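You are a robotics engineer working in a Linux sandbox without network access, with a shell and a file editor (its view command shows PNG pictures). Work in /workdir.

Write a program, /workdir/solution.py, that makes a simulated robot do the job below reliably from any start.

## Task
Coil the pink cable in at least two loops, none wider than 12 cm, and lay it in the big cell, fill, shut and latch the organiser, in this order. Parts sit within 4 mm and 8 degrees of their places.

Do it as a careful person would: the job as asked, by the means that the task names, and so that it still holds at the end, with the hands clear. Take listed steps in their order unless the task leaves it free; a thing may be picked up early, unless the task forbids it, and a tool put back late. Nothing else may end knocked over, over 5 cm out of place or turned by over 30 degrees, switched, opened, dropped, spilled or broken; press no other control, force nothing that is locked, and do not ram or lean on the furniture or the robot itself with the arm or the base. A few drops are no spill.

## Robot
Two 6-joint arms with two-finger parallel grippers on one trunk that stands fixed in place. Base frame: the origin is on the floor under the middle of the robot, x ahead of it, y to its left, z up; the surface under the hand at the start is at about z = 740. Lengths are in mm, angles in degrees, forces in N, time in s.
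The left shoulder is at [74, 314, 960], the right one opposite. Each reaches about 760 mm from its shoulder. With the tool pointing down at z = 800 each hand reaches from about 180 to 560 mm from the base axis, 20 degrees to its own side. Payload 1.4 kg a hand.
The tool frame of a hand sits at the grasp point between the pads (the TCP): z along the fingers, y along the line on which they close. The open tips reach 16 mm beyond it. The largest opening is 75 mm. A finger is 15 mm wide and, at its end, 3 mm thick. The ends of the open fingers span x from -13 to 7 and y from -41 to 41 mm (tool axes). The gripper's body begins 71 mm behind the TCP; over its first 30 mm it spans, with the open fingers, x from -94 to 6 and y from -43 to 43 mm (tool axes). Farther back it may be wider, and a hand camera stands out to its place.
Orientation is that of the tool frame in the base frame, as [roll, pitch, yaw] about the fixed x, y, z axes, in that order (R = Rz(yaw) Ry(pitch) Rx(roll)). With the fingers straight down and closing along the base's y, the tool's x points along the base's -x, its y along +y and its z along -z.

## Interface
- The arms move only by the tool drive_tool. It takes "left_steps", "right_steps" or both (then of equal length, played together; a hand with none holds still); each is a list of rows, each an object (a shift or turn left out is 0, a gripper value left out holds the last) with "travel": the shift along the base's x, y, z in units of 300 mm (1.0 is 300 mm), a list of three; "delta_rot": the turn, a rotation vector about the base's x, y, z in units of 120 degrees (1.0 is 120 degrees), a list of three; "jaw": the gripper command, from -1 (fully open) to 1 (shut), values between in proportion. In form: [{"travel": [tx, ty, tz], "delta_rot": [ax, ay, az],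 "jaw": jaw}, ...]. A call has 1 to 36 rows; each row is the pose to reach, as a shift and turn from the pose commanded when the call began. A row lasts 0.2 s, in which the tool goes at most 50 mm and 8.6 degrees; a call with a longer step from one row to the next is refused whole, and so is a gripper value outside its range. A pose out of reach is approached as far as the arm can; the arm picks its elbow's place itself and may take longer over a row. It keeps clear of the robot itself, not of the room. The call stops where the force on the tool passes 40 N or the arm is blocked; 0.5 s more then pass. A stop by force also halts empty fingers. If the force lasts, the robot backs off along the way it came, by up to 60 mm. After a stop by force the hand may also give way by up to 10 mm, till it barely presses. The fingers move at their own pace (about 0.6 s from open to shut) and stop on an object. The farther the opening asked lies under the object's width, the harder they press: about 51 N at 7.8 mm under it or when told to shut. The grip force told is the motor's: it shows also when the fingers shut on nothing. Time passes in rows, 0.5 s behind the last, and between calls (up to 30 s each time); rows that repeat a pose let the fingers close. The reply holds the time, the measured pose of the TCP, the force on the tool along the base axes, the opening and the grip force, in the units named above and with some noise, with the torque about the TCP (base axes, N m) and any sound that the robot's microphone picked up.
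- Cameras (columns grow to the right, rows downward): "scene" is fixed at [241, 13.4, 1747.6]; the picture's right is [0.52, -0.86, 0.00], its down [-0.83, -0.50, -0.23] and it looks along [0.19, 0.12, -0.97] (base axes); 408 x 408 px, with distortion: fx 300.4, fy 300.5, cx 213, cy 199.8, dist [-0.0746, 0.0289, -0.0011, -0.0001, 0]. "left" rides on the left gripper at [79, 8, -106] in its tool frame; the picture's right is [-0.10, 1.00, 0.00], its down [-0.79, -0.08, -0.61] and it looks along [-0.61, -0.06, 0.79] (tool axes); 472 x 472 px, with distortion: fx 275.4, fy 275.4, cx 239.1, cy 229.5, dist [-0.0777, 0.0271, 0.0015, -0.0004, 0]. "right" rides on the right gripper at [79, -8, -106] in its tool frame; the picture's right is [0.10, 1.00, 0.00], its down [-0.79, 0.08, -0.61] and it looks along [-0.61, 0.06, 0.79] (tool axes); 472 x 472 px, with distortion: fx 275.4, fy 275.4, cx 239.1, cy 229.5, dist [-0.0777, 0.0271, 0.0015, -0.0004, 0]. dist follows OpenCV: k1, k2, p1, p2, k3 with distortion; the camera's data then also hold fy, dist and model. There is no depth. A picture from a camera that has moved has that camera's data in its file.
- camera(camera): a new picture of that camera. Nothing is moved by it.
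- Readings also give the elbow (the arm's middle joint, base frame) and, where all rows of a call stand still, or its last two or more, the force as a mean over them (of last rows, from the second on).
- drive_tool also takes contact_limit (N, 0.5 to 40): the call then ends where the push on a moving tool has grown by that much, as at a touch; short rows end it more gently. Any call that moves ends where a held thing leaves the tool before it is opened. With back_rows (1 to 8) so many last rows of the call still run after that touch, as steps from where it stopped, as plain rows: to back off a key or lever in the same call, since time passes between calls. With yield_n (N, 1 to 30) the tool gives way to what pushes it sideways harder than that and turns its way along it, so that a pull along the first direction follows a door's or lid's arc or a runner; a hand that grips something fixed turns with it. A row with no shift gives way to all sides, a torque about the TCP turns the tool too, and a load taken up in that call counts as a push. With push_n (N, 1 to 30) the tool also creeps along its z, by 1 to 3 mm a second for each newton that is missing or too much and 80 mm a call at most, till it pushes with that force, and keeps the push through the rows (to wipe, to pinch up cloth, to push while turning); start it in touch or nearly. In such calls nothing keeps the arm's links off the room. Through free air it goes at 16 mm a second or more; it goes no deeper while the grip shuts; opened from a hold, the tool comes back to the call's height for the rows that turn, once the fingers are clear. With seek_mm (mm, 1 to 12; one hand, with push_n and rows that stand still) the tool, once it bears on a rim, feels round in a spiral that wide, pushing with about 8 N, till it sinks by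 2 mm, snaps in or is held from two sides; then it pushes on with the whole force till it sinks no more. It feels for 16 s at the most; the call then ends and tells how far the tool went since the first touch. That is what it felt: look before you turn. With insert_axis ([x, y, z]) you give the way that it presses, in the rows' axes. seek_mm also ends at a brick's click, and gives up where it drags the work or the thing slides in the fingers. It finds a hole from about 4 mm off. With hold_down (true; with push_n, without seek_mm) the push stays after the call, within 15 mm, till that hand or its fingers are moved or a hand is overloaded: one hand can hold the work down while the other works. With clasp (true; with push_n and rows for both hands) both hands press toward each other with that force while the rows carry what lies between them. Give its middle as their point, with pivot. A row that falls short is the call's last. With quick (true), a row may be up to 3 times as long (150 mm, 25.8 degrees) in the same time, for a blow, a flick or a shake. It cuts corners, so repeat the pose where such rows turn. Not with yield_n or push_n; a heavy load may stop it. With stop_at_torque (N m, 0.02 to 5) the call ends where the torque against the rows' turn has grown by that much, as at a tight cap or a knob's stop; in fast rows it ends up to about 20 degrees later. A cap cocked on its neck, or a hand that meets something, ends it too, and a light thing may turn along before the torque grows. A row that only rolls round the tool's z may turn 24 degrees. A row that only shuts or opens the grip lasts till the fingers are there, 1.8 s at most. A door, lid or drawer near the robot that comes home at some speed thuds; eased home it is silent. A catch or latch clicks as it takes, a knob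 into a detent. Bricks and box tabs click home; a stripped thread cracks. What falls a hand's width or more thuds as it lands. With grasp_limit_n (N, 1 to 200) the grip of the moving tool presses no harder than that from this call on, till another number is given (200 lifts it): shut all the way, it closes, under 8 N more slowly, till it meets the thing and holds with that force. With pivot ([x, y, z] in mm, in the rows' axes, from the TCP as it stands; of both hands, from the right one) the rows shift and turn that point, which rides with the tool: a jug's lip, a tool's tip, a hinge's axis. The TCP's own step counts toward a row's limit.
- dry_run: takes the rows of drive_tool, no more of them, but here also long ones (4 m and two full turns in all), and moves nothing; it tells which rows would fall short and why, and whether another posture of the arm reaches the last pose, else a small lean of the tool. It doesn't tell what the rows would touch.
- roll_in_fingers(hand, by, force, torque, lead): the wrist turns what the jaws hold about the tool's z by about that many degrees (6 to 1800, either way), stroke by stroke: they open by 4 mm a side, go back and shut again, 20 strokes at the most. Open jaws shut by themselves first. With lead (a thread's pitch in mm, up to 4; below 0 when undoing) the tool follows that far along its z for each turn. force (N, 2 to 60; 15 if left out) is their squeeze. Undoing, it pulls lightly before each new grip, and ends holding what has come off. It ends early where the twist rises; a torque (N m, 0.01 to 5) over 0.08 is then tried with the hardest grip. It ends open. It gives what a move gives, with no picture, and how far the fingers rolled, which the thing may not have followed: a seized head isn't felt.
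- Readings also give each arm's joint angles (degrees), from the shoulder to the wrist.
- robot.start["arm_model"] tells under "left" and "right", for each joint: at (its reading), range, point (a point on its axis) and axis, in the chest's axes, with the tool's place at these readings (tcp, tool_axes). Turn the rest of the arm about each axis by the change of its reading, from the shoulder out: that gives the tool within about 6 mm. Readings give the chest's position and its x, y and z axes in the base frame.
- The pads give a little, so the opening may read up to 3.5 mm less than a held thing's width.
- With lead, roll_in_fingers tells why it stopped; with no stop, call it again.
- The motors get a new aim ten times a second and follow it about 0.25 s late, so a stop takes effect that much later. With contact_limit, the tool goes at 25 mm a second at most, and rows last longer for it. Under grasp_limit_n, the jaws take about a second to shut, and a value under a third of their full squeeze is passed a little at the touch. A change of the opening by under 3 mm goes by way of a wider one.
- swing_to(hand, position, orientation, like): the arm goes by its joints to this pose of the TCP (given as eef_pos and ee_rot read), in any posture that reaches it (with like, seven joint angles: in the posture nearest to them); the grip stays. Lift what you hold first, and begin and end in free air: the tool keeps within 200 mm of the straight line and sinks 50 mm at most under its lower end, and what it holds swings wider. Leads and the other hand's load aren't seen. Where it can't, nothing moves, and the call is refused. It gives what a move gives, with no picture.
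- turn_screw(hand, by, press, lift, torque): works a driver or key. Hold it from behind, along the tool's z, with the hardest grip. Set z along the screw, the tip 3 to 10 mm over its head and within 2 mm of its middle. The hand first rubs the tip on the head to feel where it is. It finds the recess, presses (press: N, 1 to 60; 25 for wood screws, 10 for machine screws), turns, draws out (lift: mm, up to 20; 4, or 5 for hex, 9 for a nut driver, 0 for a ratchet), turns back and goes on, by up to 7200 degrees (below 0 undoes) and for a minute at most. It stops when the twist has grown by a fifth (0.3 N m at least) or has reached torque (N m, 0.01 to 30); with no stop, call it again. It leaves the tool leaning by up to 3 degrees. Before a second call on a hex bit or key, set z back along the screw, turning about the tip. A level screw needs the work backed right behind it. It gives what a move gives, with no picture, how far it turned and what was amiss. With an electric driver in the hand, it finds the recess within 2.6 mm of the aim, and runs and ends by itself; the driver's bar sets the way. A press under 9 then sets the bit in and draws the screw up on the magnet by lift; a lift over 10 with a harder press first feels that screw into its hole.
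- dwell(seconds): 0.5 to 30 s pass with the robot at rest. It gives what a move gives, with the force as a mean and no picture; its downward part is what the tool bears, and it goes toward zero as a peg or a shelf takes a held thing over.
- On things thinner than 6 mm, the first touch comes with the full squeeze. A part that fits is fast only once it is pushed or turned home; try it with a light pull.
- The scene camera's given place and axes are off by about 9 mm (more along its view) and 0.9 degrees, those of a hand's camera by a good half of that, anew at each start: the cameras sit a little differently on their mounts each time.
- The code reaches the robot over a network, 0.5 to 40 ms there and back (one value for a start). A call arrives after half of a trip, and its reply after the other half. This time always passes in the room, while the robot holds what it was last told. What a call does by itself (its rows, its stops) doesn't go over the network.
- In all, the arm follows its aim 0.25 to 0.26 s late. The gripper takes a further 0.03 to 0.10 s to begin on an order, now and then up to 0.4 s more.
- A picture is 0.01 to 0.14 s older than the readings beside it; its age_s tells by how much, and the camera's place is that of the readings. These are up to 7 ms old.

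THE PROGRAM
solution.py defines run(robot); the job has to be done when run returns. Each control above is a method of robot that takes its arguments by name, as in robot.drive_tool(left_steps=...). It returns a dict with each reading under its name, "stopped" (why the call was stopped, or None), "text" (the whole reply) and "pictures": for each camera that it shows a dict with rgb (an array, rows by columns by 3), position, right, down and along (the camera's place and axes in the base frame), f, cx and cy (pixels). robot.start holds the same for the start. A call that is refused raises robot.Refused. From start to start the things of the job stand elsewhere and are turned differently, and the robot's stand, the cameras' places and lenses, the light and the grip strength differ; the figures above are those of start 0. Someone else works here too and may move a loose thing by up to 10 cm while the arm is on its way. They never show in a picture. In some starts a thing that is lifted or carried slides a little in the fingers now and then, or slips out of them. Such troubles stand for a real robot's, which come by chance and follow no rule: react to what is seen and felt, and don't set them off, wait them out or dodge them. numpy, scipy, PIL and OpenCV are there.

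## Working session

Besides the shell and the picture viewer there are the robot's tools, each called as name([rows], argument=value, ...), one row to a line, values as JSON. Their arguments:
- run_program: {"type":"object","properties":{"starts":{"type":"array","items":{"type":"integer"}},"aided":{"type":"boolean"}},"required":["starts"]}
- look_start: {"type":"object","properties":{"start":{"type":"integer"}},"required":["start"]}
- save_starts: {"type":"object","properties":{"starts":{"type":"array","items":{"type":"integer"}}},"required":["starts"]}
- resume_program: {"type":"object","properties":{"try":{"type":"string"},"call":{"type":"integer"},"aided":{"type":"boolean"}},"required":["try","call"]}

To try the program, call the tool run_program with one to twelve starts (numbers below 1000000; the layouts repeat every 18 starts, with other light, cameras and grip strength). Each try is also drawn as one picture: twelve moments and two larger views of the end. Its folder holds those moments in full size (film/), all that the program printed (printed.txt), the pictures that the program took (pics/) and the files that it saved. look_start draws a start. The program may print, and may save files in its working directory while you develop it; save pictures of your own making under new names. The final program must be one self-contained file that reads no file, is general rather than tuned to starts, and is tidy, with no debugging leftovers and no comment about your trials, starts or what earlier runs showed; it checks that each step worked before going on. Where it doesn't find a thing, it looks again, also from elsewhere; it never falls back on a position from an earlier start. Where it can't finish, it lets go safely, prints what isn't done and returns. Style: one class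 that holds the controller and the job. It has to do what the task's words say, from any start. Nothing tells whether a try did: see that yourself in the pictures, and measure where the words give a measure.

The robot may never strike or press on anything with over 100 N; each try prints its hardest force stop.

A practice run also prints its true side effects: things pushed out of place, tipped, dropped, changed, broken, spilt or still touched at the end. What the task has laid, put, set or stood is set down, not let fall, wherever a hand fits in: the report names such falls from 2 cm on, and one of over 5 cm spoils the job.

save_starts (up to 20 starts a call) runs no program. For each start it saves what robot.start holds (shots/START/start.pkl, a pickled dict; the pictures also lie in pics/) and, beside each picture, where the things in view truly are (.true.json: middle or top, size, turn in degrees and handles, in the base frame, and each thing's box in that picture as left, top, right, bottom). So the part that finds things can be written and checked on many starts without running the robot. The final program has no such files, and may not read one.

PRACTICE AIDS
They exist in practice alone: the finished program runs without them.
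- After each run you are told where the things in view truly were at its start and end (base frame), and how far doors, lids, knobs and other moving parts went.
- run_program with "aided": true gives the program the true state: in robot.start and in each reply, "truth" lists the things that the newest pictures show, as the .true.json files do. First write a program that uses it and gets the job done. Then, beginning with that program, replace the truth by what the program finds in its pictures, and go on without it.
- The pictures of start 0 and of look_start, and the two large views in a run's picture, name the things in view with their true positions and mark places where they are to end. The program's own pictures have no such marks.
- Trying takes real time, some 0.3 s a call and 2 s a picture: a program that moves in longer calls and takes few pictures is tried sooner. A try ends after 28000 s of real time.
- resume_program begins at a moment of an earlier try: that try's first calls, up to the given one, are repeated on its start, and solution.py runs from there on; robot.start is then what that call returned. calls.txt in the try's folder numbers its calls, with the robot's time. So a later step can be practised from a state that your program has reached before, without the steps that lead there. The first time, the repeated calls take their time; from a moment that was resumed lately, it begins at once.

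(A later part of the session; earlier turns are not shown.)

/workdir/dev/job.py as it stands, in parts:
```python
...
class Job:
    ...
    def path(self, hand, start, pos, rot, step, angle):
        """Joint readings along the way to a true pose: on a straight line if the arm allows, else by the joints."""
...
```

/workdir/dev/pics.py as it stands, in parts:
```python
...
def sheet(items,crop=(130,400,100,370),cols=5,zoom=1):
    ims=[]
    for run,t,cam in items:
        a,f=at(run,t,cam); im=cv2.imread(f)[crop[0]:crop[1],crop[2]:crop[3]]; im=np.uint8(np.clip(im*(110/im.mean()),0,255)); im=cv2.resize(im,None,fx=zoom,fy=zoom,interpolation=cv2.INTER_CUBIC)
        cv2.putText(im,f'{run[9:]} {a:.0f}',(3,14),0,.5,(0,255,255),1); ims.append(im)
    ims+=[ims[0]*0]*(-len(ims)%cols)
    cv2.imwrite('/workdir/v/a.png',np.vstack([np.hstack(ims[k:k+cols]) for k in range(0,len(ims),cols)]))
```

View /workdir/v/a.png

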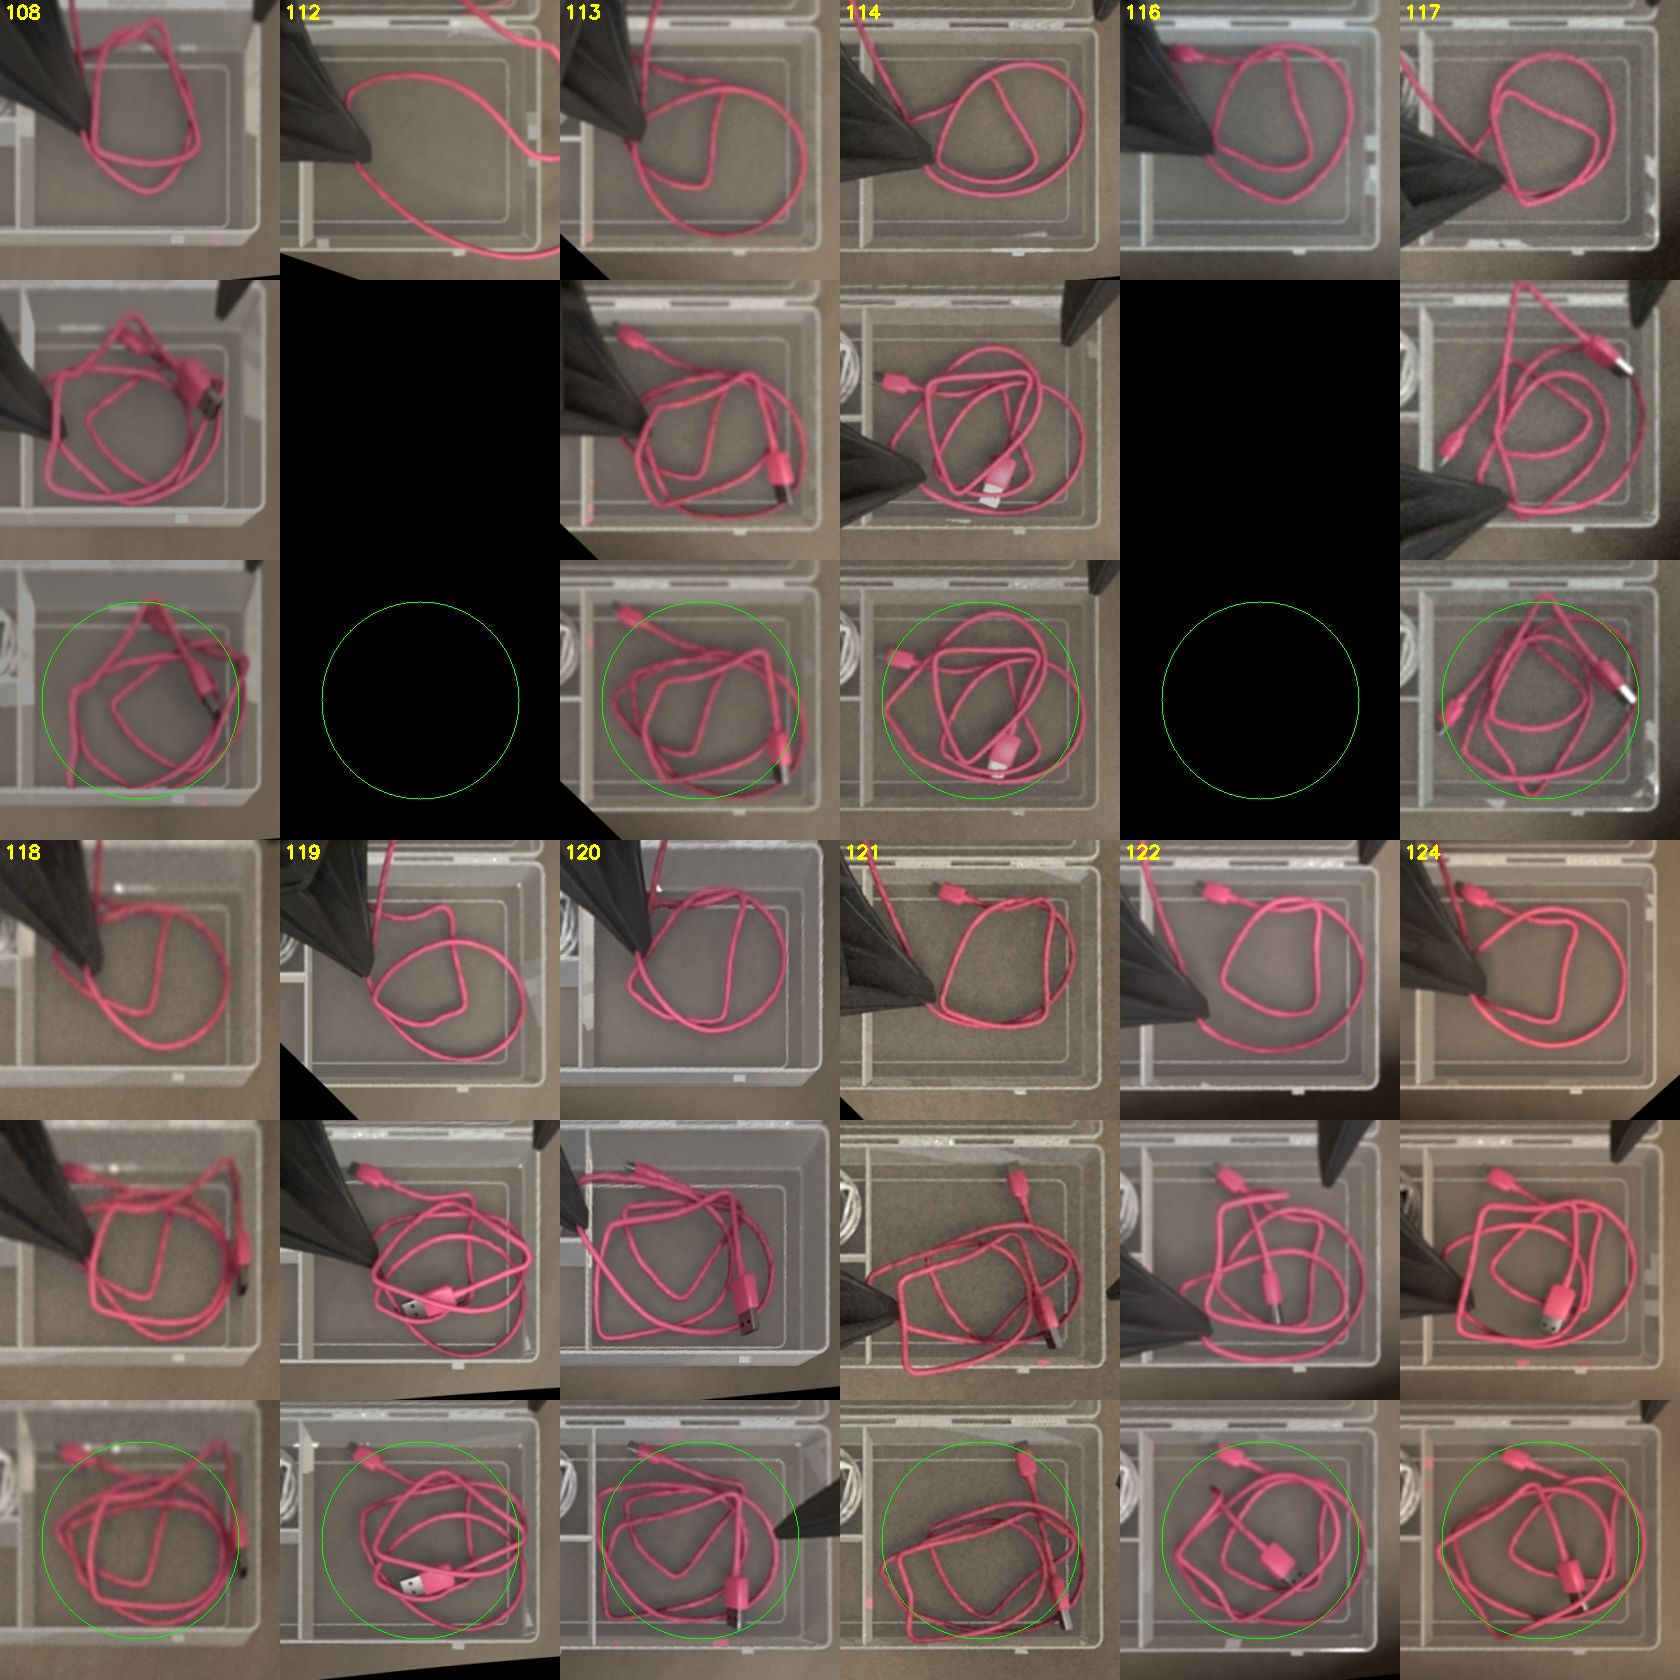

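```bash
cd /workdir && echo 116; awk '$1>335' runs/075_start116/log.txt | grep -v -E "relocate|sweep" | cut -c1-130 | head -52; echo 117; awk '$1>499' runs/075_start117/log.txt | grep -v -E "relocate|sweep" | cut -c1-170 | head -60; echo 119;  awk '$1>455' runs/075_start119/log.txt | cut -c1-170 | head -40
```

```text
116
341.5 tail 152 [  85. -166.] -76 yaw 104 0 30 1.7 bend 3
344.5 taut 355 370
349.8 turn round 198 170 148 0 -11 -53
358.5 own -1 [-16. -90.] 17.4 1.7 5.2
358.5 traced -147 [44.5 85.7] 1.0
358.5 hook 0.55 [8. 9.] -39
368.0 tail 116 [  10. -109.] 150 yaw 143 0 19 0.0 bend 3
368.0 stroke -1 turned 249 can 461
370.7 holds right 0.0 0 0.0 41.3
375.7 own -1 [-16. -90.] 16.9 1.5 5.0
376.8 own -1 [-19. -88.] 17.4 0.4 5.2
376.8 no tail grip 128 [ 53.9 -25.5] 7 0.9736842105263158
378.0 own -1 [-18. -88.] 17.9 0.6 5.4
382.3 strand right [279.2 -99.5] 138 0.7 [279.2 -99.5 743. ]
382.3 grip [279.2 -99.5 743. ] 138 None
382.3 straighten None
387.0 strand right [ 297.2 -113.8] -39 0.63 [ 295.9 -115.3  748. ]
390.6 line up 0 0.71
401.0 pull clear [ 295.9 -115.3  748. ]
404.9 own -1 [-16. -90.] 19.0 2.2 5.9
406.2 own -1 [-16. -88.] 17.4 0.4 5.2
406.2 no tail grip 128 [ 64.9 -42.4] 6 1.0
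407.4 own -1 [-15. -87.] 17.9 0.6 5.4
408.6 own -1 [-15. -89.] 17.4 0.4 5.2
408.6 no tail grip 128 [ 65.6 -44.2] 6 1.0
409.8 own -1 [-14. -88.] 17.4 0.4 5.2
414.1 strand right [282.4 -99.4] 139 0.67 [283.  -98.6 743. ]
414.1 grip [283.  -98.6 743. ] 139 None
414.1 straighten None
418.8 strand right [ 302.6 -113.8] -38 0.64 [ 301.3 -115.3  745.5]
422.6 line up 0 0.7
432.8 pull clear [ 301.3 -115.3  745.5]
436.8 own -1 [  51. -124.] 15.0 1.9 7.3
437.9 own -1 [  49. -125.] 13.1 1.4 6.6
437.9 no tail grip 128 [-35.7 -13.1] 23 0.868421052631579
439.1 own -1 [  53. -127.] 11.8 1.5 6.0
440.3 own -1 [  43. -124.] 11.8 1.6 6.0
440.3 no tail grip 128 [-38.5 -16.8] 29 0.8421052631578947
441.5 own -1 [ -9. -91.] 17.4 1.5 8.2
445.5 strand right [286.8 -99.1] 135 0.69 [287.5 -98.4 743. ]
445.5 grip [287.5 -98.4 743. ] 135 None
445.5 straighten None
450.2 strand right [ 305.1 -115.7] -42 0.65 [ 303.8 -117.2  745.5]
453.8 line up 0 0.7
464.3 pull clear [ 303.8 -117.2  745.5]
468.2 own -1 [-14. -91.] 19.0 2.3 8.9
469.6 own -1 [-15. -88.] 17.4 0.4 5.2
469.6 no tail grip 128 [ 63.1 -43.1] 6 1.0
470.8 own -1 [-14. -88.] 17.9 0.6 5.4
472.0 own -1 [-14. -89.] 17.4 0.4 5.2
472.0 no tail grip 128 [ 64.1 -42.3] 6 0.9736842105263158
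473.2 own -1 [-14. -87.] 17.4 0.4 5.2
117
499.7 spill left [1.6 4.  6.8] [-17.  -7.]
499.7 COILED {}
502.4 room 0 0
505.1 bundle 0.78 [343.3 331.4 123.    0. ]
507.9 close -0.01205188020933088 [ -7.3  -6.9 -17.4   0. ]
513.6 bundle 0.81 [280.3 265.8 119.    0. ]
516.7 close 0.773457197825952 [ 0.4  0.2 -0.5  0. ]
522.8 white [0 8 0] 14.0 [ 2.1 -0.3 -2.5]
530.9 holes 0.23 1.0 -3.0
535.0 down 0 [ 2.2 -3.4] -0.6 [ 1.5 -0.7 15.4]
536.4 holes 0.21 1.0 -3.0
540.5 down 3 [ 5.9 -4.2] 0.5 [ 1.8 -2.4 15.9]
541.8 holes 0.2 0.5 -3.5
545.5 down -3 [ 4.9 -0.5] 0.4 [ 2.7 -1.5 15.3]
559.0 packed 0.38 0.71 [-40.5 114.6] -111.3 0.0 [ 31.9 100.4]
559.0 spy packed [ 323.   93.  753. -128.] 88.5 188.4 88.8 [-79.7 167.9  -2.   -2. ] [33.1 99.9  0.  -1. ]
562.0 bundle 0.81 [334.2 257.2 319.    0. ]
565.6 close 0.7614852989648915 [ 0.6 -2.1  1.5  0. ]
571.6 white [180   8   0] 14.0 [ 4.5 -1.9 -3.6]
574.8 holes 0.14 -4.0 0.5
578.5 down 0 [ 1.2 -3.6] 0.0 [ 0.6 -0.3 16.5]
579.9 holes 0.15 -4.5 0.0
584.0 down 3 [ 6.2 -2.4] -0.4 [ 3.7 -1.5 16.5]
585.3 holes 0.14 -4.5 0.5
589.0 down -3 [ 1.3 -3.3] 0.1 [ 2.2 -0.7 16. ]
594.3 short: 47 ['row 2 (left hand): the held thing left the tool; the commanded pose is now the measured one']
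600.5 bundle 0.51 [333.7 246.  325.    0. ]
605.7 close 0.4885222499580087 [-4.5  1.1 -5.   0. ]
613.6 bundle 0.51 [334.  245.7 324.5   0. ]
618.8 close 0.4840582509278369 [-4.5  1.3 -5.4  0. ]
626.8 bundle 0.51 [334.6 245.6 325.5   0. ]
631.7 close 0.49665749684489663 [-5.4  1.3 -6.5  0. ]
639.7 bundle 0.51 [334.  245.7 324.1   0. ]
644.9 close 0.4851419520591758 [-4.9  1.5 -4.   0. ]
652.6 bundle 0.51 [333.8 245.9 323.4   0. ]
658.0 close 0.49329260781262785 [-4.9  1.1 -4.   0. ]
665.9 bundle 0.51 [334.2 245.5 324.5   0. ]
671.1 close 0.4991647834077502 [-5.1  0.6 -4.5  0. ]
679.0 bundle 0.52 [333.8 245.5 324.4   0. ]
684.3 close 0.4827745130022955 [-4.9  0.9 -5.   0. ]
687.0 FAILED the white cable does not sit in its cell
119
459.8 relocate 24 178 [ 1.8  1.3 -0.2] -1.5
459.8 holes 0.33 -1.5 2.5
463.6 down 0 [-1.2  1.4] -0.8 [ 0.4 -0.8 -0. ]
463.6 relocate 23 165 [0.7 0.4 0.2] -1.3
463.6 holes 0.32 -1.5 2.5
464.8 centre [0.1 0.9] 0.3
464.8 relocate 20 155 [1.  0.8 0.2] -1.3
464.8 holes 0.31 -2.0 2.5
465.8 centre [0.8 0.4] 0.4
470.2 relocate 29 245 [-1.7  0.9 -0. ] -0.7
470.2 packed 0.7 0.6 [-32.1 100.3] 1.3 0.0 [31.5 99.6]
470.2 spy packed [397.   6. 753. -68.] 88.5 188.4 [-28.7 101.1   0.   -1. ] [34.2 99.4  0.  -1. ]
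472.3 relocate 35 272 [ 1.  -1.5 -0.1] 0.4
472.3 lid [(22, 51), (185, 59), (188.4, 155)]
474.9 room 0 0
490.6 relocate 32 271 [-4.1 -0.4  0.5] 0.3
517.7 relocate 33 260 [-17.9   8.6  -6.9] -0.3
517.7 lid [(87, 63), (22, 66), (84, 66)]
519.1 relocate 33 258 [-1.2  0.3 -0.1] -0.0
525.2 pressed [ 0.1 -1.3 -8.3]
531.3 spy (0, 52.1) [382.  17. 753. -76.] 88.5 91.5 [-31.8 100.1   0.    1. ] [31.  99.9  0.   1. ]
535.3 relocate 32 264 [ 4.9  2.  -0.4] 0.2
541.4 pressed [ 0.3 -1.2 -8.9]
547.8 spy (0, 51.9) [387.  19. 753. -76.] 88.5 87.2 91.5 [-31.8 100.1   0.    0. ] [32.  99.6  0.   1. ]
552.0 relocate 32 262 [ 3.3  1.6 -0.4] 0.4
558.3 pressed [ 1.4 -0.2 -9.7]
564.9 spy (0, 52.3) [391.  20. 753. -77.] 88.5 91.5 [-32.7 100.5   0.    1. ] [ 30.8 100.2   0.    1. ]
567.6 FAILED the left latch did not click home
```

```bash
cd /workdir && awk '$1>295 && $1<330' runs/075_start112/log.txt | cut -c1-200; echo 120; awk '$1>400' runs/075_start120/log.txt | grep -v -E "sweep|spy|centre|holes" | cut -c1-130 | head -90; python - <<'Q'
import cv2,numpy as np
a=[cv2.imread(f'runs/075_start{s}/tiles.png') for s in (112,116)]
cv2.imwrite('v/a.png',np.vstack([x[:480] for x in a])); print([x.shape for x in a])
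Q
```

```text
295.1 tail 136 [  70. -160.] 79 yaw -101 0 30 0.7 bend 56
295.1 stroke 1 turned 247 can 513
295.1 sweep [] (-101, 0, -16) (-53, 0, -16)
297.9 holds right 10.0 59 0.5 60.1
300.4 sweep [] (-53, 0, -8) (155, 0, -16)
326.0 relocate 20 209 [ 1.9 -1.5 -0.3] 0.3
326.0 laid None 671
328.7 own 1 [149.  74.] 11.0 2.7 4.1
120
401.8 tail 88 [ 122. -241.] -103 yaw 77 0 30 1.6 bend 104
405.9 taut 387 395
415.7 own -1 [  35. -163.] 11.0 1.5 5.7
416.9 own -1 [  35. -165.] 11.0 1.4 5.7
426.1 tail 152 [  95. -189.] -74 yaw 106 0 30 1.6 bend 87
431.0 taut 385 382
436.2 turn round 228 175 145 13 -11 -50
444.4 relocate 28 239 [-1.9  1.1  0.3] -0.7
446.1 own -1 [  86. -133.] 20.3 2.1 9.4
446.1 traced -178 [ 72.4 137.7] 1.0
446.1 hook 0.57 [ 1. -5.] -3
455.4 tail 128 [   4. -146.] 122 yaw 122 0 30 1.2 bend 87
455.4 stroke -1 turned 270 can 453
457.7 holds right 12.0 99 0.8 56.3
477.1 relocate 32 250 [ 12.7 -51.3  -1.4] -0.5
477.1 own -1 [-20. -31.] 13.4 2.7 3.0
477.1 laid -22.3 15
492.0 relocate 32 261 [  5.3 -35.8  -0.5] -1.6
492.0 spill right [-66.4 -63.6  -6.6] [-29.  74.]
498.2 strand right [297.  167.3] -175 0.03 [294.8 171.8 813. ]
498.2 tuck None -175 0 False 74.9
498.2 no wipe 90.0
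501.2 relocate 30 249 [ 0.3 -1.4 -0.2] -1.3
501.2 spill right [-7.6 -7.1 -4.4] [-26.  30.]
519.2 wipe right 1 90.0 -20 17 12 90 [-1. -4.] [-0. -3.] [-3. -5.] [1. 2.] [-1. -0.] [4. 6.] [-7. -9.]
522.7 relocate 34 275 [ 16.6 -40.    3.7] -1.7
522.7 spill right [-65.6 -62.1   0.6] [-22.  74.]
528.7 strand right [310.2 124.8] 37 0.03 [309.4 126.6 813. ]
528.7 tuck None 37 0 False 74.9
547.5 wipe right 1 90.0 -21 77 12 90 [ 0. -2.] [ 1. -2.] [-2. -6.] [0. 2.] [-2.  1.] [-1.  1.] [-1. -3.]
550.9 relocate 36 282 [ 20.8 -66.7  -2. ] -2.0
550.9 spill right [-66.9  -0.2   2.1] [-22. 101.]
557.0 relocate 36 288 [-2.4 -2.6  0. ] -0.6
557.0 spill left [1.  1.8 3.2] [-15.  -0.]
557.0 COILED {}
560.1 room 0 0
567.1 bundle 0.78 [264.8 382.9 312.5   0. ]
570.1 close 0.7220273075248514 [-0.8 -0.4  1.4  0. ]
575.2 white [180   8   0] 14.0 [ 1.5  0.4 -0.2]
593.8 bundle 0.78 [331.7 127.7 144.5   0. ]
598.0 close 0.7674601352802745 [-1.5 -0.4 -2.   0. ]
603.3 white [0 8 0] 14.0 [ 1.7 -1.1 -0.7]
609.7 relocate 25 160 [-2.   2.2 -0.2] -0.6
613.6 down 0 [-4.9  4.7] -0.6 [ 0.5 -0.7  0.7]
613.6 relocate 22 145 [-0.2  0.9  0.1] -1.1
614.9 relocate 21 137 [0.3 0.8 0.1] -1.0
619.8 relocate 35 265 [ 0.5 -1.8 -0.3] 0.3
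619.8 packed 0.69 0.67 [-32.9 101.1] 0.0 0.0 [ 33.2 103.2]
622.0 relocate 36 274 [ 3.8 -0.5  0.4] 0.7
622.0 lid [(185, 71), (6, 80), (188.4, 170)]
624.9 room 0 0
640.7 relocate 33 279 [-4.3  1.2  0.4] -2.9
668.0 relocate 31 223 [-42.8   7.5 -13.8] -0.3
668.0 lid [(185, 56), (10, 63), (188.4, 169)]
670.9 room 0 0
686.4 relocate 33 264 [0.7 2.1 0.6] -3.0
707.5 SOUND heard: thud
713.6 relocate 35 232 [ 0.6 -6.7 -4.7] 0.5
713.6 lid [(3, 50), (22, 55), (0, 85)]
715.0 relocate 32 232 [-0.4  0.1  0.2] 0.4
720.0 SOUND heard: click
721.2 pressed [-0.4 -2.6 -2.6]
723.4 SOUND heard: click
733.7 relocate 32 252 [ 5.1  4.1 -0.5] -1.4
740.3 SOUND heard: click
740.3 pressed [ 2.5  1.9 -5. ]
742.6 SOUND heard: click
746.4 DONE
[(320, 1920, 3), (320, 1920, 3)]
```

View /workdir/v/a.png

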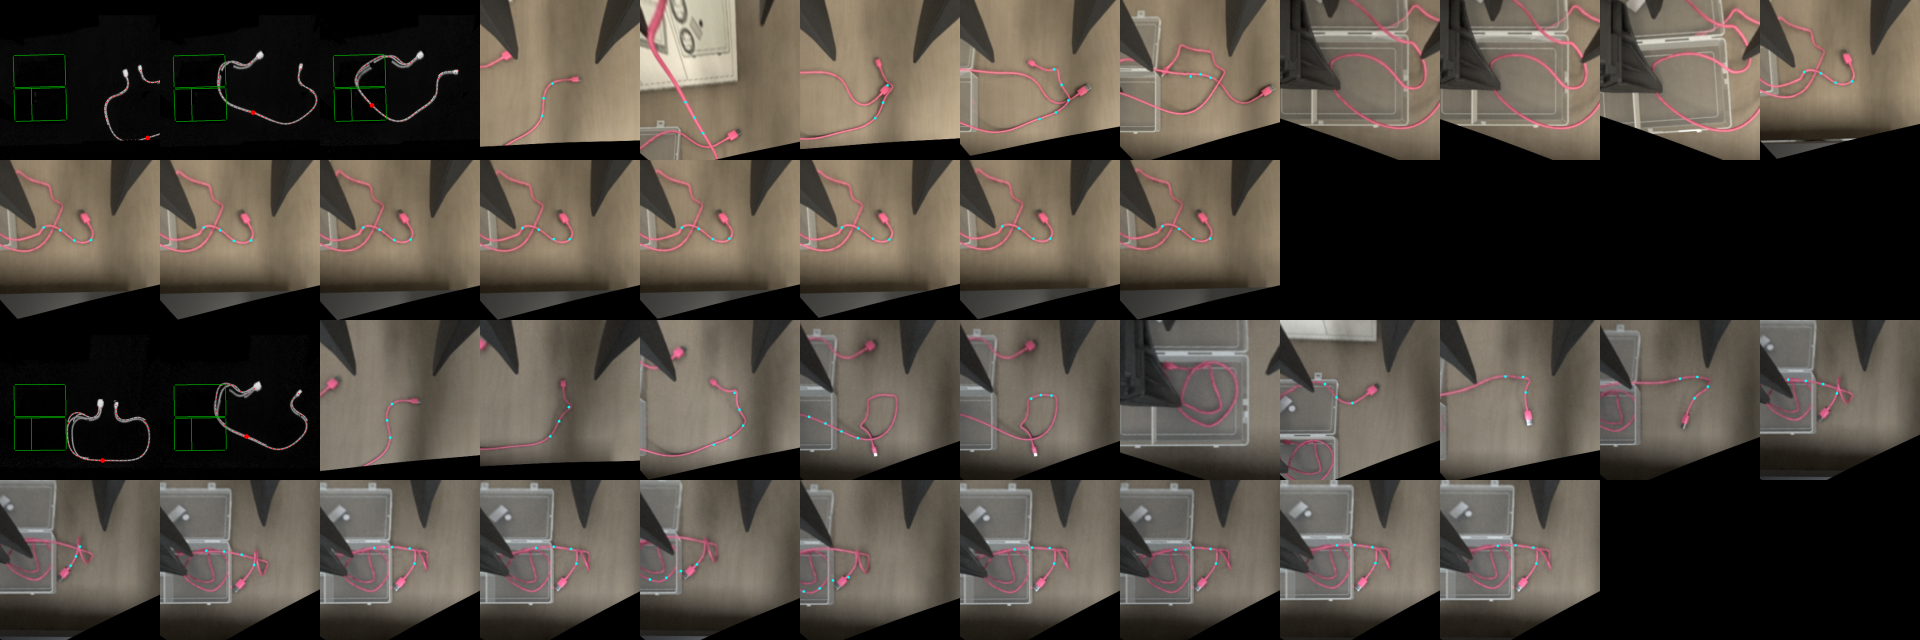

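```bash
cd /workdir && awk '$1>45 && $1<275' runs/075_start112/log.txt | grep -v -E "relocate|sweep \[\]" | cut -c1-150 | head -60; awk '$1>520 && $1<560' runs/075_start117/log.txt | grep -E "relocate|holes|down" | cut -c1-100; awk '$1>275 && $1<345' runs/075_start116/log.txt | grep -v -E "relocate|sweep \[\]" | cut -c1-150; cat dev/pics.py | head -30; python - <<'Q' 2>&1 | tail -3
import sys; sys.path.insert(0,'dev')
from pics import *
sheet([('075_start117',530.9,'left'),('075_start117',536.4,'left'),('075_start117',574.8,'left'),('075_start117',600.5,'left'),('075_start116',332,'right'),('075_start116',358.5,'right'),('075_start116',376.8,'right'),('075_start119',517.7,'left')],(0,400,36,436),4,1.1)
Q
```

```text
55.0 room 0 0
63.0 cable [ 457. -330.] 16 16 0 1
65.6 grip [ 456.  -330.6  744. ] 16 (16.187861813842233, 12, 16.187861813842233)
94.9 cable [ 526. -230.] -49 20 0 1
96.9 left grip (-36, array([ -19.9, -128. ]), array([ 71., 251.,  12.]))
102.7 line up 5 0.66
109.5 holds left 10.2 83 1.8 60.5
128.0 cable [ 526. -231.] -49 19 1 1
130.0 left grip (0, array([ 1.6, -7.2]), array([ 41.,  41., -12.]))
136.9 strand right [337.6 -38.5] 41 0.7 [336.9 -37.8 770.5]
140.2 line up 0 0.73
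145.3 holds left 10.2 74 1.1 59.9
150.0 own -1 [ 192. -196.] 17.9 0.8 5.5
151.2 grip [ 528.5 -228.4  744. ] -58 (-57.77849313379406, 24, -57.77849313379406)
164.1 STATE {'lengths': {-1: 408.0, 1: 447.0}}
168.6 own 1 [ 125. -336.] 13.0 0.8 4.1
169.8 own 1 [ 123. -334.] 13.0 0.9 4.0
178.2 tail 40 [ 115. -283.] -56 yaw -56 0 30 1.1 bend -75
182.0 taut 441 447
195.3 own 1 [ 115. -249.] 12.4 2.3 2.9
196.9 no tail
199.4 own 1 [ 270. -150.] 11.2 2.8 3.3
200.9 own 1 [302. -48.] 14.2 3.2 3.6
202.2 SOUND heard: thud
208.7 tail 100 [ 205. -104.] 28 yaw 28 36 30 0.0 bend -1
223.1 taut None 436
227.5 holds left 10.0 62 1.1 59.7
230.3 own 1 [  90. -283.] 11.6 2.9 3.6
231.8 own 1 [  89. -280.] 11.6 0.3 3.6
239.0 tail 100 [ -15. -282.] -31 yaw -31 0 30 0.9 bend 46
243.4 taut 432 436
252.8 own 1 [  89. -191.] 12.4 0.7 3.1
254.0 own 1 [  88. -193.] 12.4 0.6 3.1
262.3 tail 164 [ -23. -243.] -61 yaw -61 0 26 0.7 bend 56
268.0 taut 440 427
273.4 turn round 271 184 176 18 36 99
530.9 relocate 24 182 [1.5 1.6 0.1] -1.2
530.9 holes 0.23 1.0 -3.0
535.0 down 0 [ 2.2 -3.4] -0.6 [ 1.5 -0.7 15.4]
536.4 relocate 24 175 [ 0.3 -0.5  0.2] -1.0
536.4 holes 0.21 1.0 -3.0
540.5 down 3 [ 5.9 -4.2] 0.5 [ 1.8 -2.4 15.9]
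541.8 relocate 25 180 [ 0.1  0.  -0.1] -0.9
541.8 holes 0.2 0.5 -3.5
545.5 down -3 [ 4.9 -0.5] 0.4 [ 2.7 -1.5 15.3]
559.0 relocate 29 276 [ 1.3 -0.6 -0.1] -3.1
280.6 own 1 [47. 43.] 9.8 1.6 4.1
280.6 laid -9.4 147
284.2 own -1 [ 169. -146.] 17.9 1.5 8.5
285.4 own -1 [ 169. -145.] 17.9 0.6 8.5
294.1 tail 32 [ 145. -108.] -63 yaw 117 0 30 2.3 bend -73
297.9 taut 378 396
307.8 own -1 [  35. -255.] 17.0 0.5 8.1
309.0 own -1 [  33. -255.] 17.0 0.2 8.1
317.4 tail 88 [ 120. -235.] -92 yaw 88 0 30 1.3 bend 54
321.9 taut 375 373
331.3 own -1 [  -5. -171.] 15.1 1.9 7.4
332.4 own -1 [  -7. -172.] 14.2 0.9 7.0
341.5 tail 152 [  85. -166.] -76 yaw 104 0 30 1.7 bend 3
344.5 taut 355 370
import glob,json,cv2,numpy as np,sys
def at(run,t,cam='left'):
    T=[float(l.split()[1]) for l in open(f'/workdir/runs/{run}/calls.txt') if l.split()[-1]=='camera']
    fs=[f for f in sorted(glob.glob(f'/workdir/runs/{run}/pics/*.png')) if not f.split('/')[-1].startswith('000')]
    return min([(abs(a-t),a,f) for a,f in zip(T,fs) if cam in f.split('/')[-1]])[1:]
def sheet(items,crop=(130,400,100,370),cols=5,zoom=1):
    ims=[]
    for run,t,cam in items:
        a,f=at(run,t,cam); im=cv2.imread(f)[crop[0]:crop[1],crop[2]:crop[3]]; im=np.uint8(np.clip(im*(110/im.mean()),0,255)); im=cv2.resize(im,None,fx=zoom,fy=zoom,interpolation=cv2.INTER_CUBIC)
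        cv2.putText(im,f'{run[9:]} {a:.0f}',(3,14),0,.5,(0,255,255),1); ims.append(im)
    ims+=[ims[0]*0]*(-len(ims)%cols)
    cv2.imwrite('/workdir/v/a.png',np.vstack([np.hstack(ims[k:k+cols]) for k in range(0,len(ims),cols)]))
```

View /workdir/v/a.png

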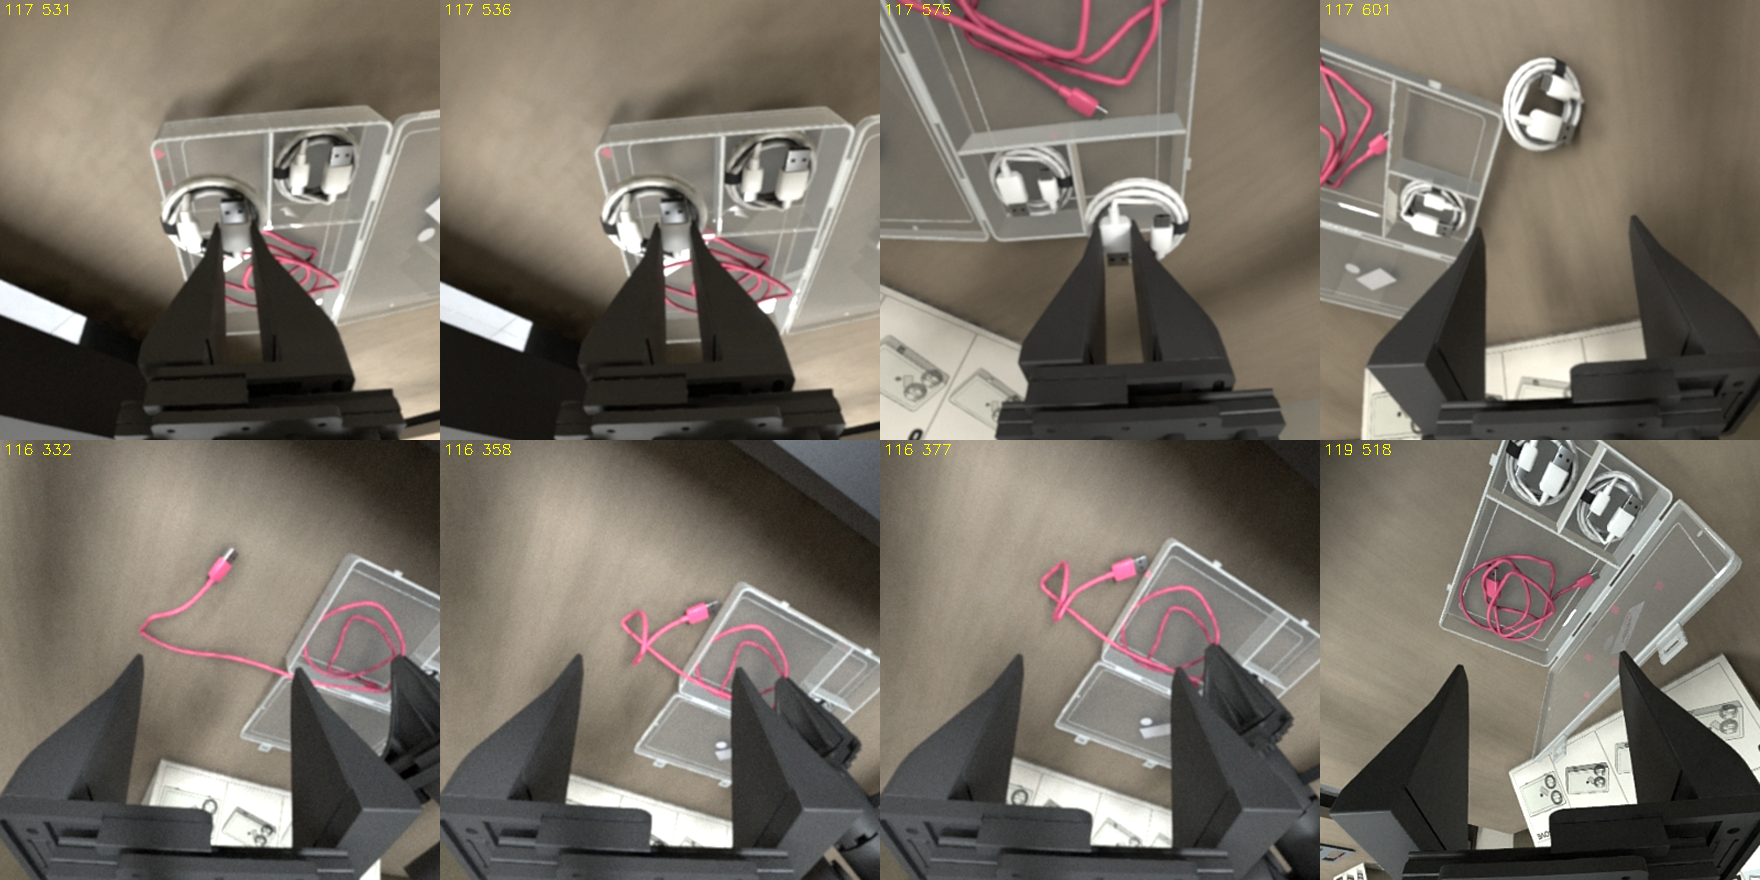

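```bash
cd /workdir && cat dev/off.py | head -30; grep -h " lid \[" runs/07[345]_*/log.txt | grep -v "188.4, 1[0-9][0-9])\]" | cut -d' ' -f3- | tr '\n' ' '; echo; for r in 073 074 075; do grep -h " down [-0-9]* \[" runs/${r}_*/log.txt | awk '{printf "%s:%s ", $3, $NF}'; echo; done; grep -h "turn round" runs/07[45]_*/log.txt | awk '$9<0 && $8<20 {printf "(%s %s %s %s) ", $4,$5,$6,$7}'; echo; awk '$2>388 && $2<403' runs/075_start116/calls.txt | cut -c1-150 | head -20; python - <<'Q' 2>&1 | tail -3
import sys; sys.path.insert(0,'dev')
from pics import *
sheet([('075_start112',195.3,'right'),('075_start112',196.9,'right'),('075_start112',199.4,'right'),('075_start112',285.6,'right'),('075_start112',297.9,'right'),('075_start116',390.6,'right'),('075_start116',404.9,'right'),('075_start120',492,'right')],(0,472,0,472),4,.9)
Q
```

```text
import pickle, sys, numpy as np, cv2, json, glob
sys.path.insert(0,'/workdir/dev')
from job import *
np.set_printoptions(precision=1, suppress=True, linewidth=200, legacy='1.25')
class R: pass
def load(run, name='cal.pkl'):
    d=pickle.load(open(f'/workdir/runs/{run}/{name}','rb')); r=R(); r.start=d['start']; s=Job(r); s.error=d['error']; s.box=d['box']
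    s.note=lambda *w: print(*w)
    return s,d
def overlay(s,v,k=2):
    im=cv2.resize(np.uint8(np.clip(v['rgb'][...,::-1]*1.3,0,255)),None,fx=k,fy=k,interpolation=cv2.INTER_CUBIC)
    for a,b in LINES:
        for p in s.project(v,s.placed(np.linspace(a,b,14))): cv2.circle(im,tuple(np.int32((p+.5)*k*16-8)),20,(0,0,255),-1,cv2.LINE_AA,4)
    return im
def sheet(ims,cols,path):
    ims=list(ims)
    while len(ims)%cols: ims.append(np.zeros_like(ims[0]))
    cv2.imwrite(path,np.vstack([np.hstack(ims[r:r+cols]) for r in range(0,len(ims),cols)]))
def startview(st,h):
    shot=st['pictures'][h]; rgb=np.asarray(shot['rgb'],np.float32)
    return dict(hand=h,rgb=rgb,dist=np.array(shot['dist'],float),focal=np.array([shot['f'],shot['fy']]),middle=np.array([shot['cx'],shot['cy']]),pos=np.array(shot['position'],float),rot=np.array([shot['right'],shot['down'],shot['along']],float).T,angles=np.array(st[h+'_joint angles'])[JOINTS],bright=np.log(cv2.GaussianBlur(0.6 * rgb[..., 2] + 0.4 * rgb[..., 1], (0, 0), 0.7) + 25))
def shot(k):
    st=pickle.load(open(f'/workdir/shots/{k}/start.pkl','rb')); r=R(); r.start=st; T={}
    for f in glob.glob(f'/workdir/shots/{k}/pics/*.true.json'):
        for t in json.load(open(f))['things']: T[t['name']]=t
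    return Job(r),st,T
def fileview(f,h='right'):
    shot=json.load(open(f[:-4]+'.json')); rgb=cv2.imread(f)[...,::-1].astype(np.float32)
    return dict(hand=h,rgb=rgb,dist=np.array(shot['dist'],float),focal=np.array([shot['f'],shot['fy']]),middle=np.array([shot['cx'],shot['cy']]),pos=np.array(shot['position'],float),rot=np.array([shot['right'],shot['down'],shot['along']],float).T,pink=3 * (rgb @ np.float32([1, -1.5, 0.5])) / (rgb.sum(2) + 30),bright=np.log(cv2.GaussianBlur(0.6 * rgb[..., 2] + 0.4 * rgb[..., 1], (0, 0), 0.7) + 25))
[(22, 40), (3, 43), (0, 77)] [(22, 35), (3, 84), (0, 90)] [(15, 43), (22, 45), (0, 52)] [(15, 46), (3, 56), (0, 65)] [(22, 53), (15, 55), (0, 60)] [(15, 44), (22, 55), (0, 81)] [(0, 36), (15, 53), (22, 53)] [(15, 42), (22, 50), (0, 64)] [(6, 14), (22, 49), (0, 64)] [(15, 48), (3, 64), (0, 75)] [(22, 40), (3, 74), (0, 92)] [(22, 31), (0, 76), (3, 91)] [(6, 30), (0, 70), (3, 89)] [(22, 37), (3, 54), (0, 94)] [(22, 39), (182, 50), (188.4, 91)] [(3, 37), (22, 45), (0, 66)] [(22, 47), (182, 49), (188.4, 94)] [(0, 33), (10, 36), (22, 65)] [(22, 37), (81, 44), (188.4, 93)] [(15, 51), (0, 59), (3, 77)] [(22, 47), (3, 67), (0, 95)] [(22, 32), (3, 67), (0, 96)] [(3, 45), (0, 48), (6, 63)] [(22, 35), (182, 52), (188.4, 97)] [(10, 19), (0, 31), (22, 47)] [(3, 41), (22, 41), (0, 84)] [(87, 63), (22, 66), (84, 66)] [(3, 50), (22, 55), (0, 85)] [(3, 41), (22, 44), (0, 63)] [(22, 45), (182, 53), (188.4, 90)] [(15, 62), (22, 65), (0, 95)] [(15, 45), (22, 50), (0, 74)] 
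0:0.1] 0:15.5] 3:15.3] -3:] 0:-0.8] 0:15.2] 3:15.3] -3:-0.1] 0:15.7] 3:15.6] -3:15.2] 0:0.3] 0:1.3] 0:-0.4] 0:17.3] 3:] -3:-0.1] 0:-0.3] 0:0.3] 0:-1.3] 0:16.1] 3:17.5] -3:15.4] 0:2.7] 0:25.2] 3:46.4] -3:66.3] 0:] 3:36.7] -3:32.1] 0:29.1] 3:] -3:35.5] 0:29.4] 3:37.6] -3:37.7] 0:30.6] 3:36.2] -3:38.7] 0:29.8] 3:30.1] -3:37.8] 0:29.5] 3:28.1] -3:35.7] 0:27.7] 3:31.7] -3:36.8] 0:28.9] 3:35.7] -3:39.8] 0:29.4] 3:28.1] -3:35.3] 0:28.1] 3:28.1] -3:34.5] 0:28.9] 3:28.9] -3:35.2] 0:28.6] 3:28.7] -3:28.7] 0:27.2] 3:27.2] -3:33.3] 0:28.6] 3:34.5] -3:40.4] 0:-0.2] 0:-0.9] 0:-0.2] 
0:16.1] 3:16.5] -3:2.7] 0:] 3:18.2] -3:17.6] 0:0.9] 0:-1.2] 0:14.7] 3:14.6] -3:14.4] 0:-0.6] 0:16.3] 3:16.4] -3:16.4] 0:16.8] 3:16.7] -3:16.5] 0:-0.3] 0:-0.6] 0:1.5] 0:17.8] 3:18.1] -3:19.6] 0:-0.2] 0:0.7] 0:-0.4] 
0:14.8] 3:15.1] -3:14.8] 0:16.1] 3:] -3:15.9] 0:15.9] 3:15.8] -3:15.5] 0:0.9] 0:-0.2] 0:18.3] 3:18.4] -3:18.7] 0:17.2] 3:17.3] -3:] 0:1.9] 0:15.4] 3:15.9] -3:15.3] 0:16.5] 3:16.5] -3:] 0:-0.6] 0:] 0:0.7] 0:16.1] 3:16.6] -3:] 0:0.3] 0:19.8] 3:20.1] -3:20.3] 0:-0.7] 0:0.8] 
(238 178 144 14) (248 180 172 15) (233 174 146 15) (244 198 162 16) (217 175 157 15) (246 171 155 13) (248 205 161 14) (255 181 167 15) (211 184 149 8) (236 208 149 14) (243 218 147 0) (233 207 148 0) (239 175 155 13) (203 170 153 13) (236 204 152 16) (198 170 148 0) (229 204 147 0) (223 180 146 13) (242 217 147 2) (228 175 145 13) (237 185 155 15) (234 183 166 15) (229 164 174 13) 
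303 390.6 s drive_tool
304 390.6 s camera
305 391.5 s drive_tool
306 392.4 s drive_tool
307 393.9 s drive_tool
308 394.9 s drive_tool
309 396.2 s drive_tool
310 398.0 s drive_tool
311 398.7 s drive_tool
312 399.8 s drive_tool
313 401.0 s drive_tool
```

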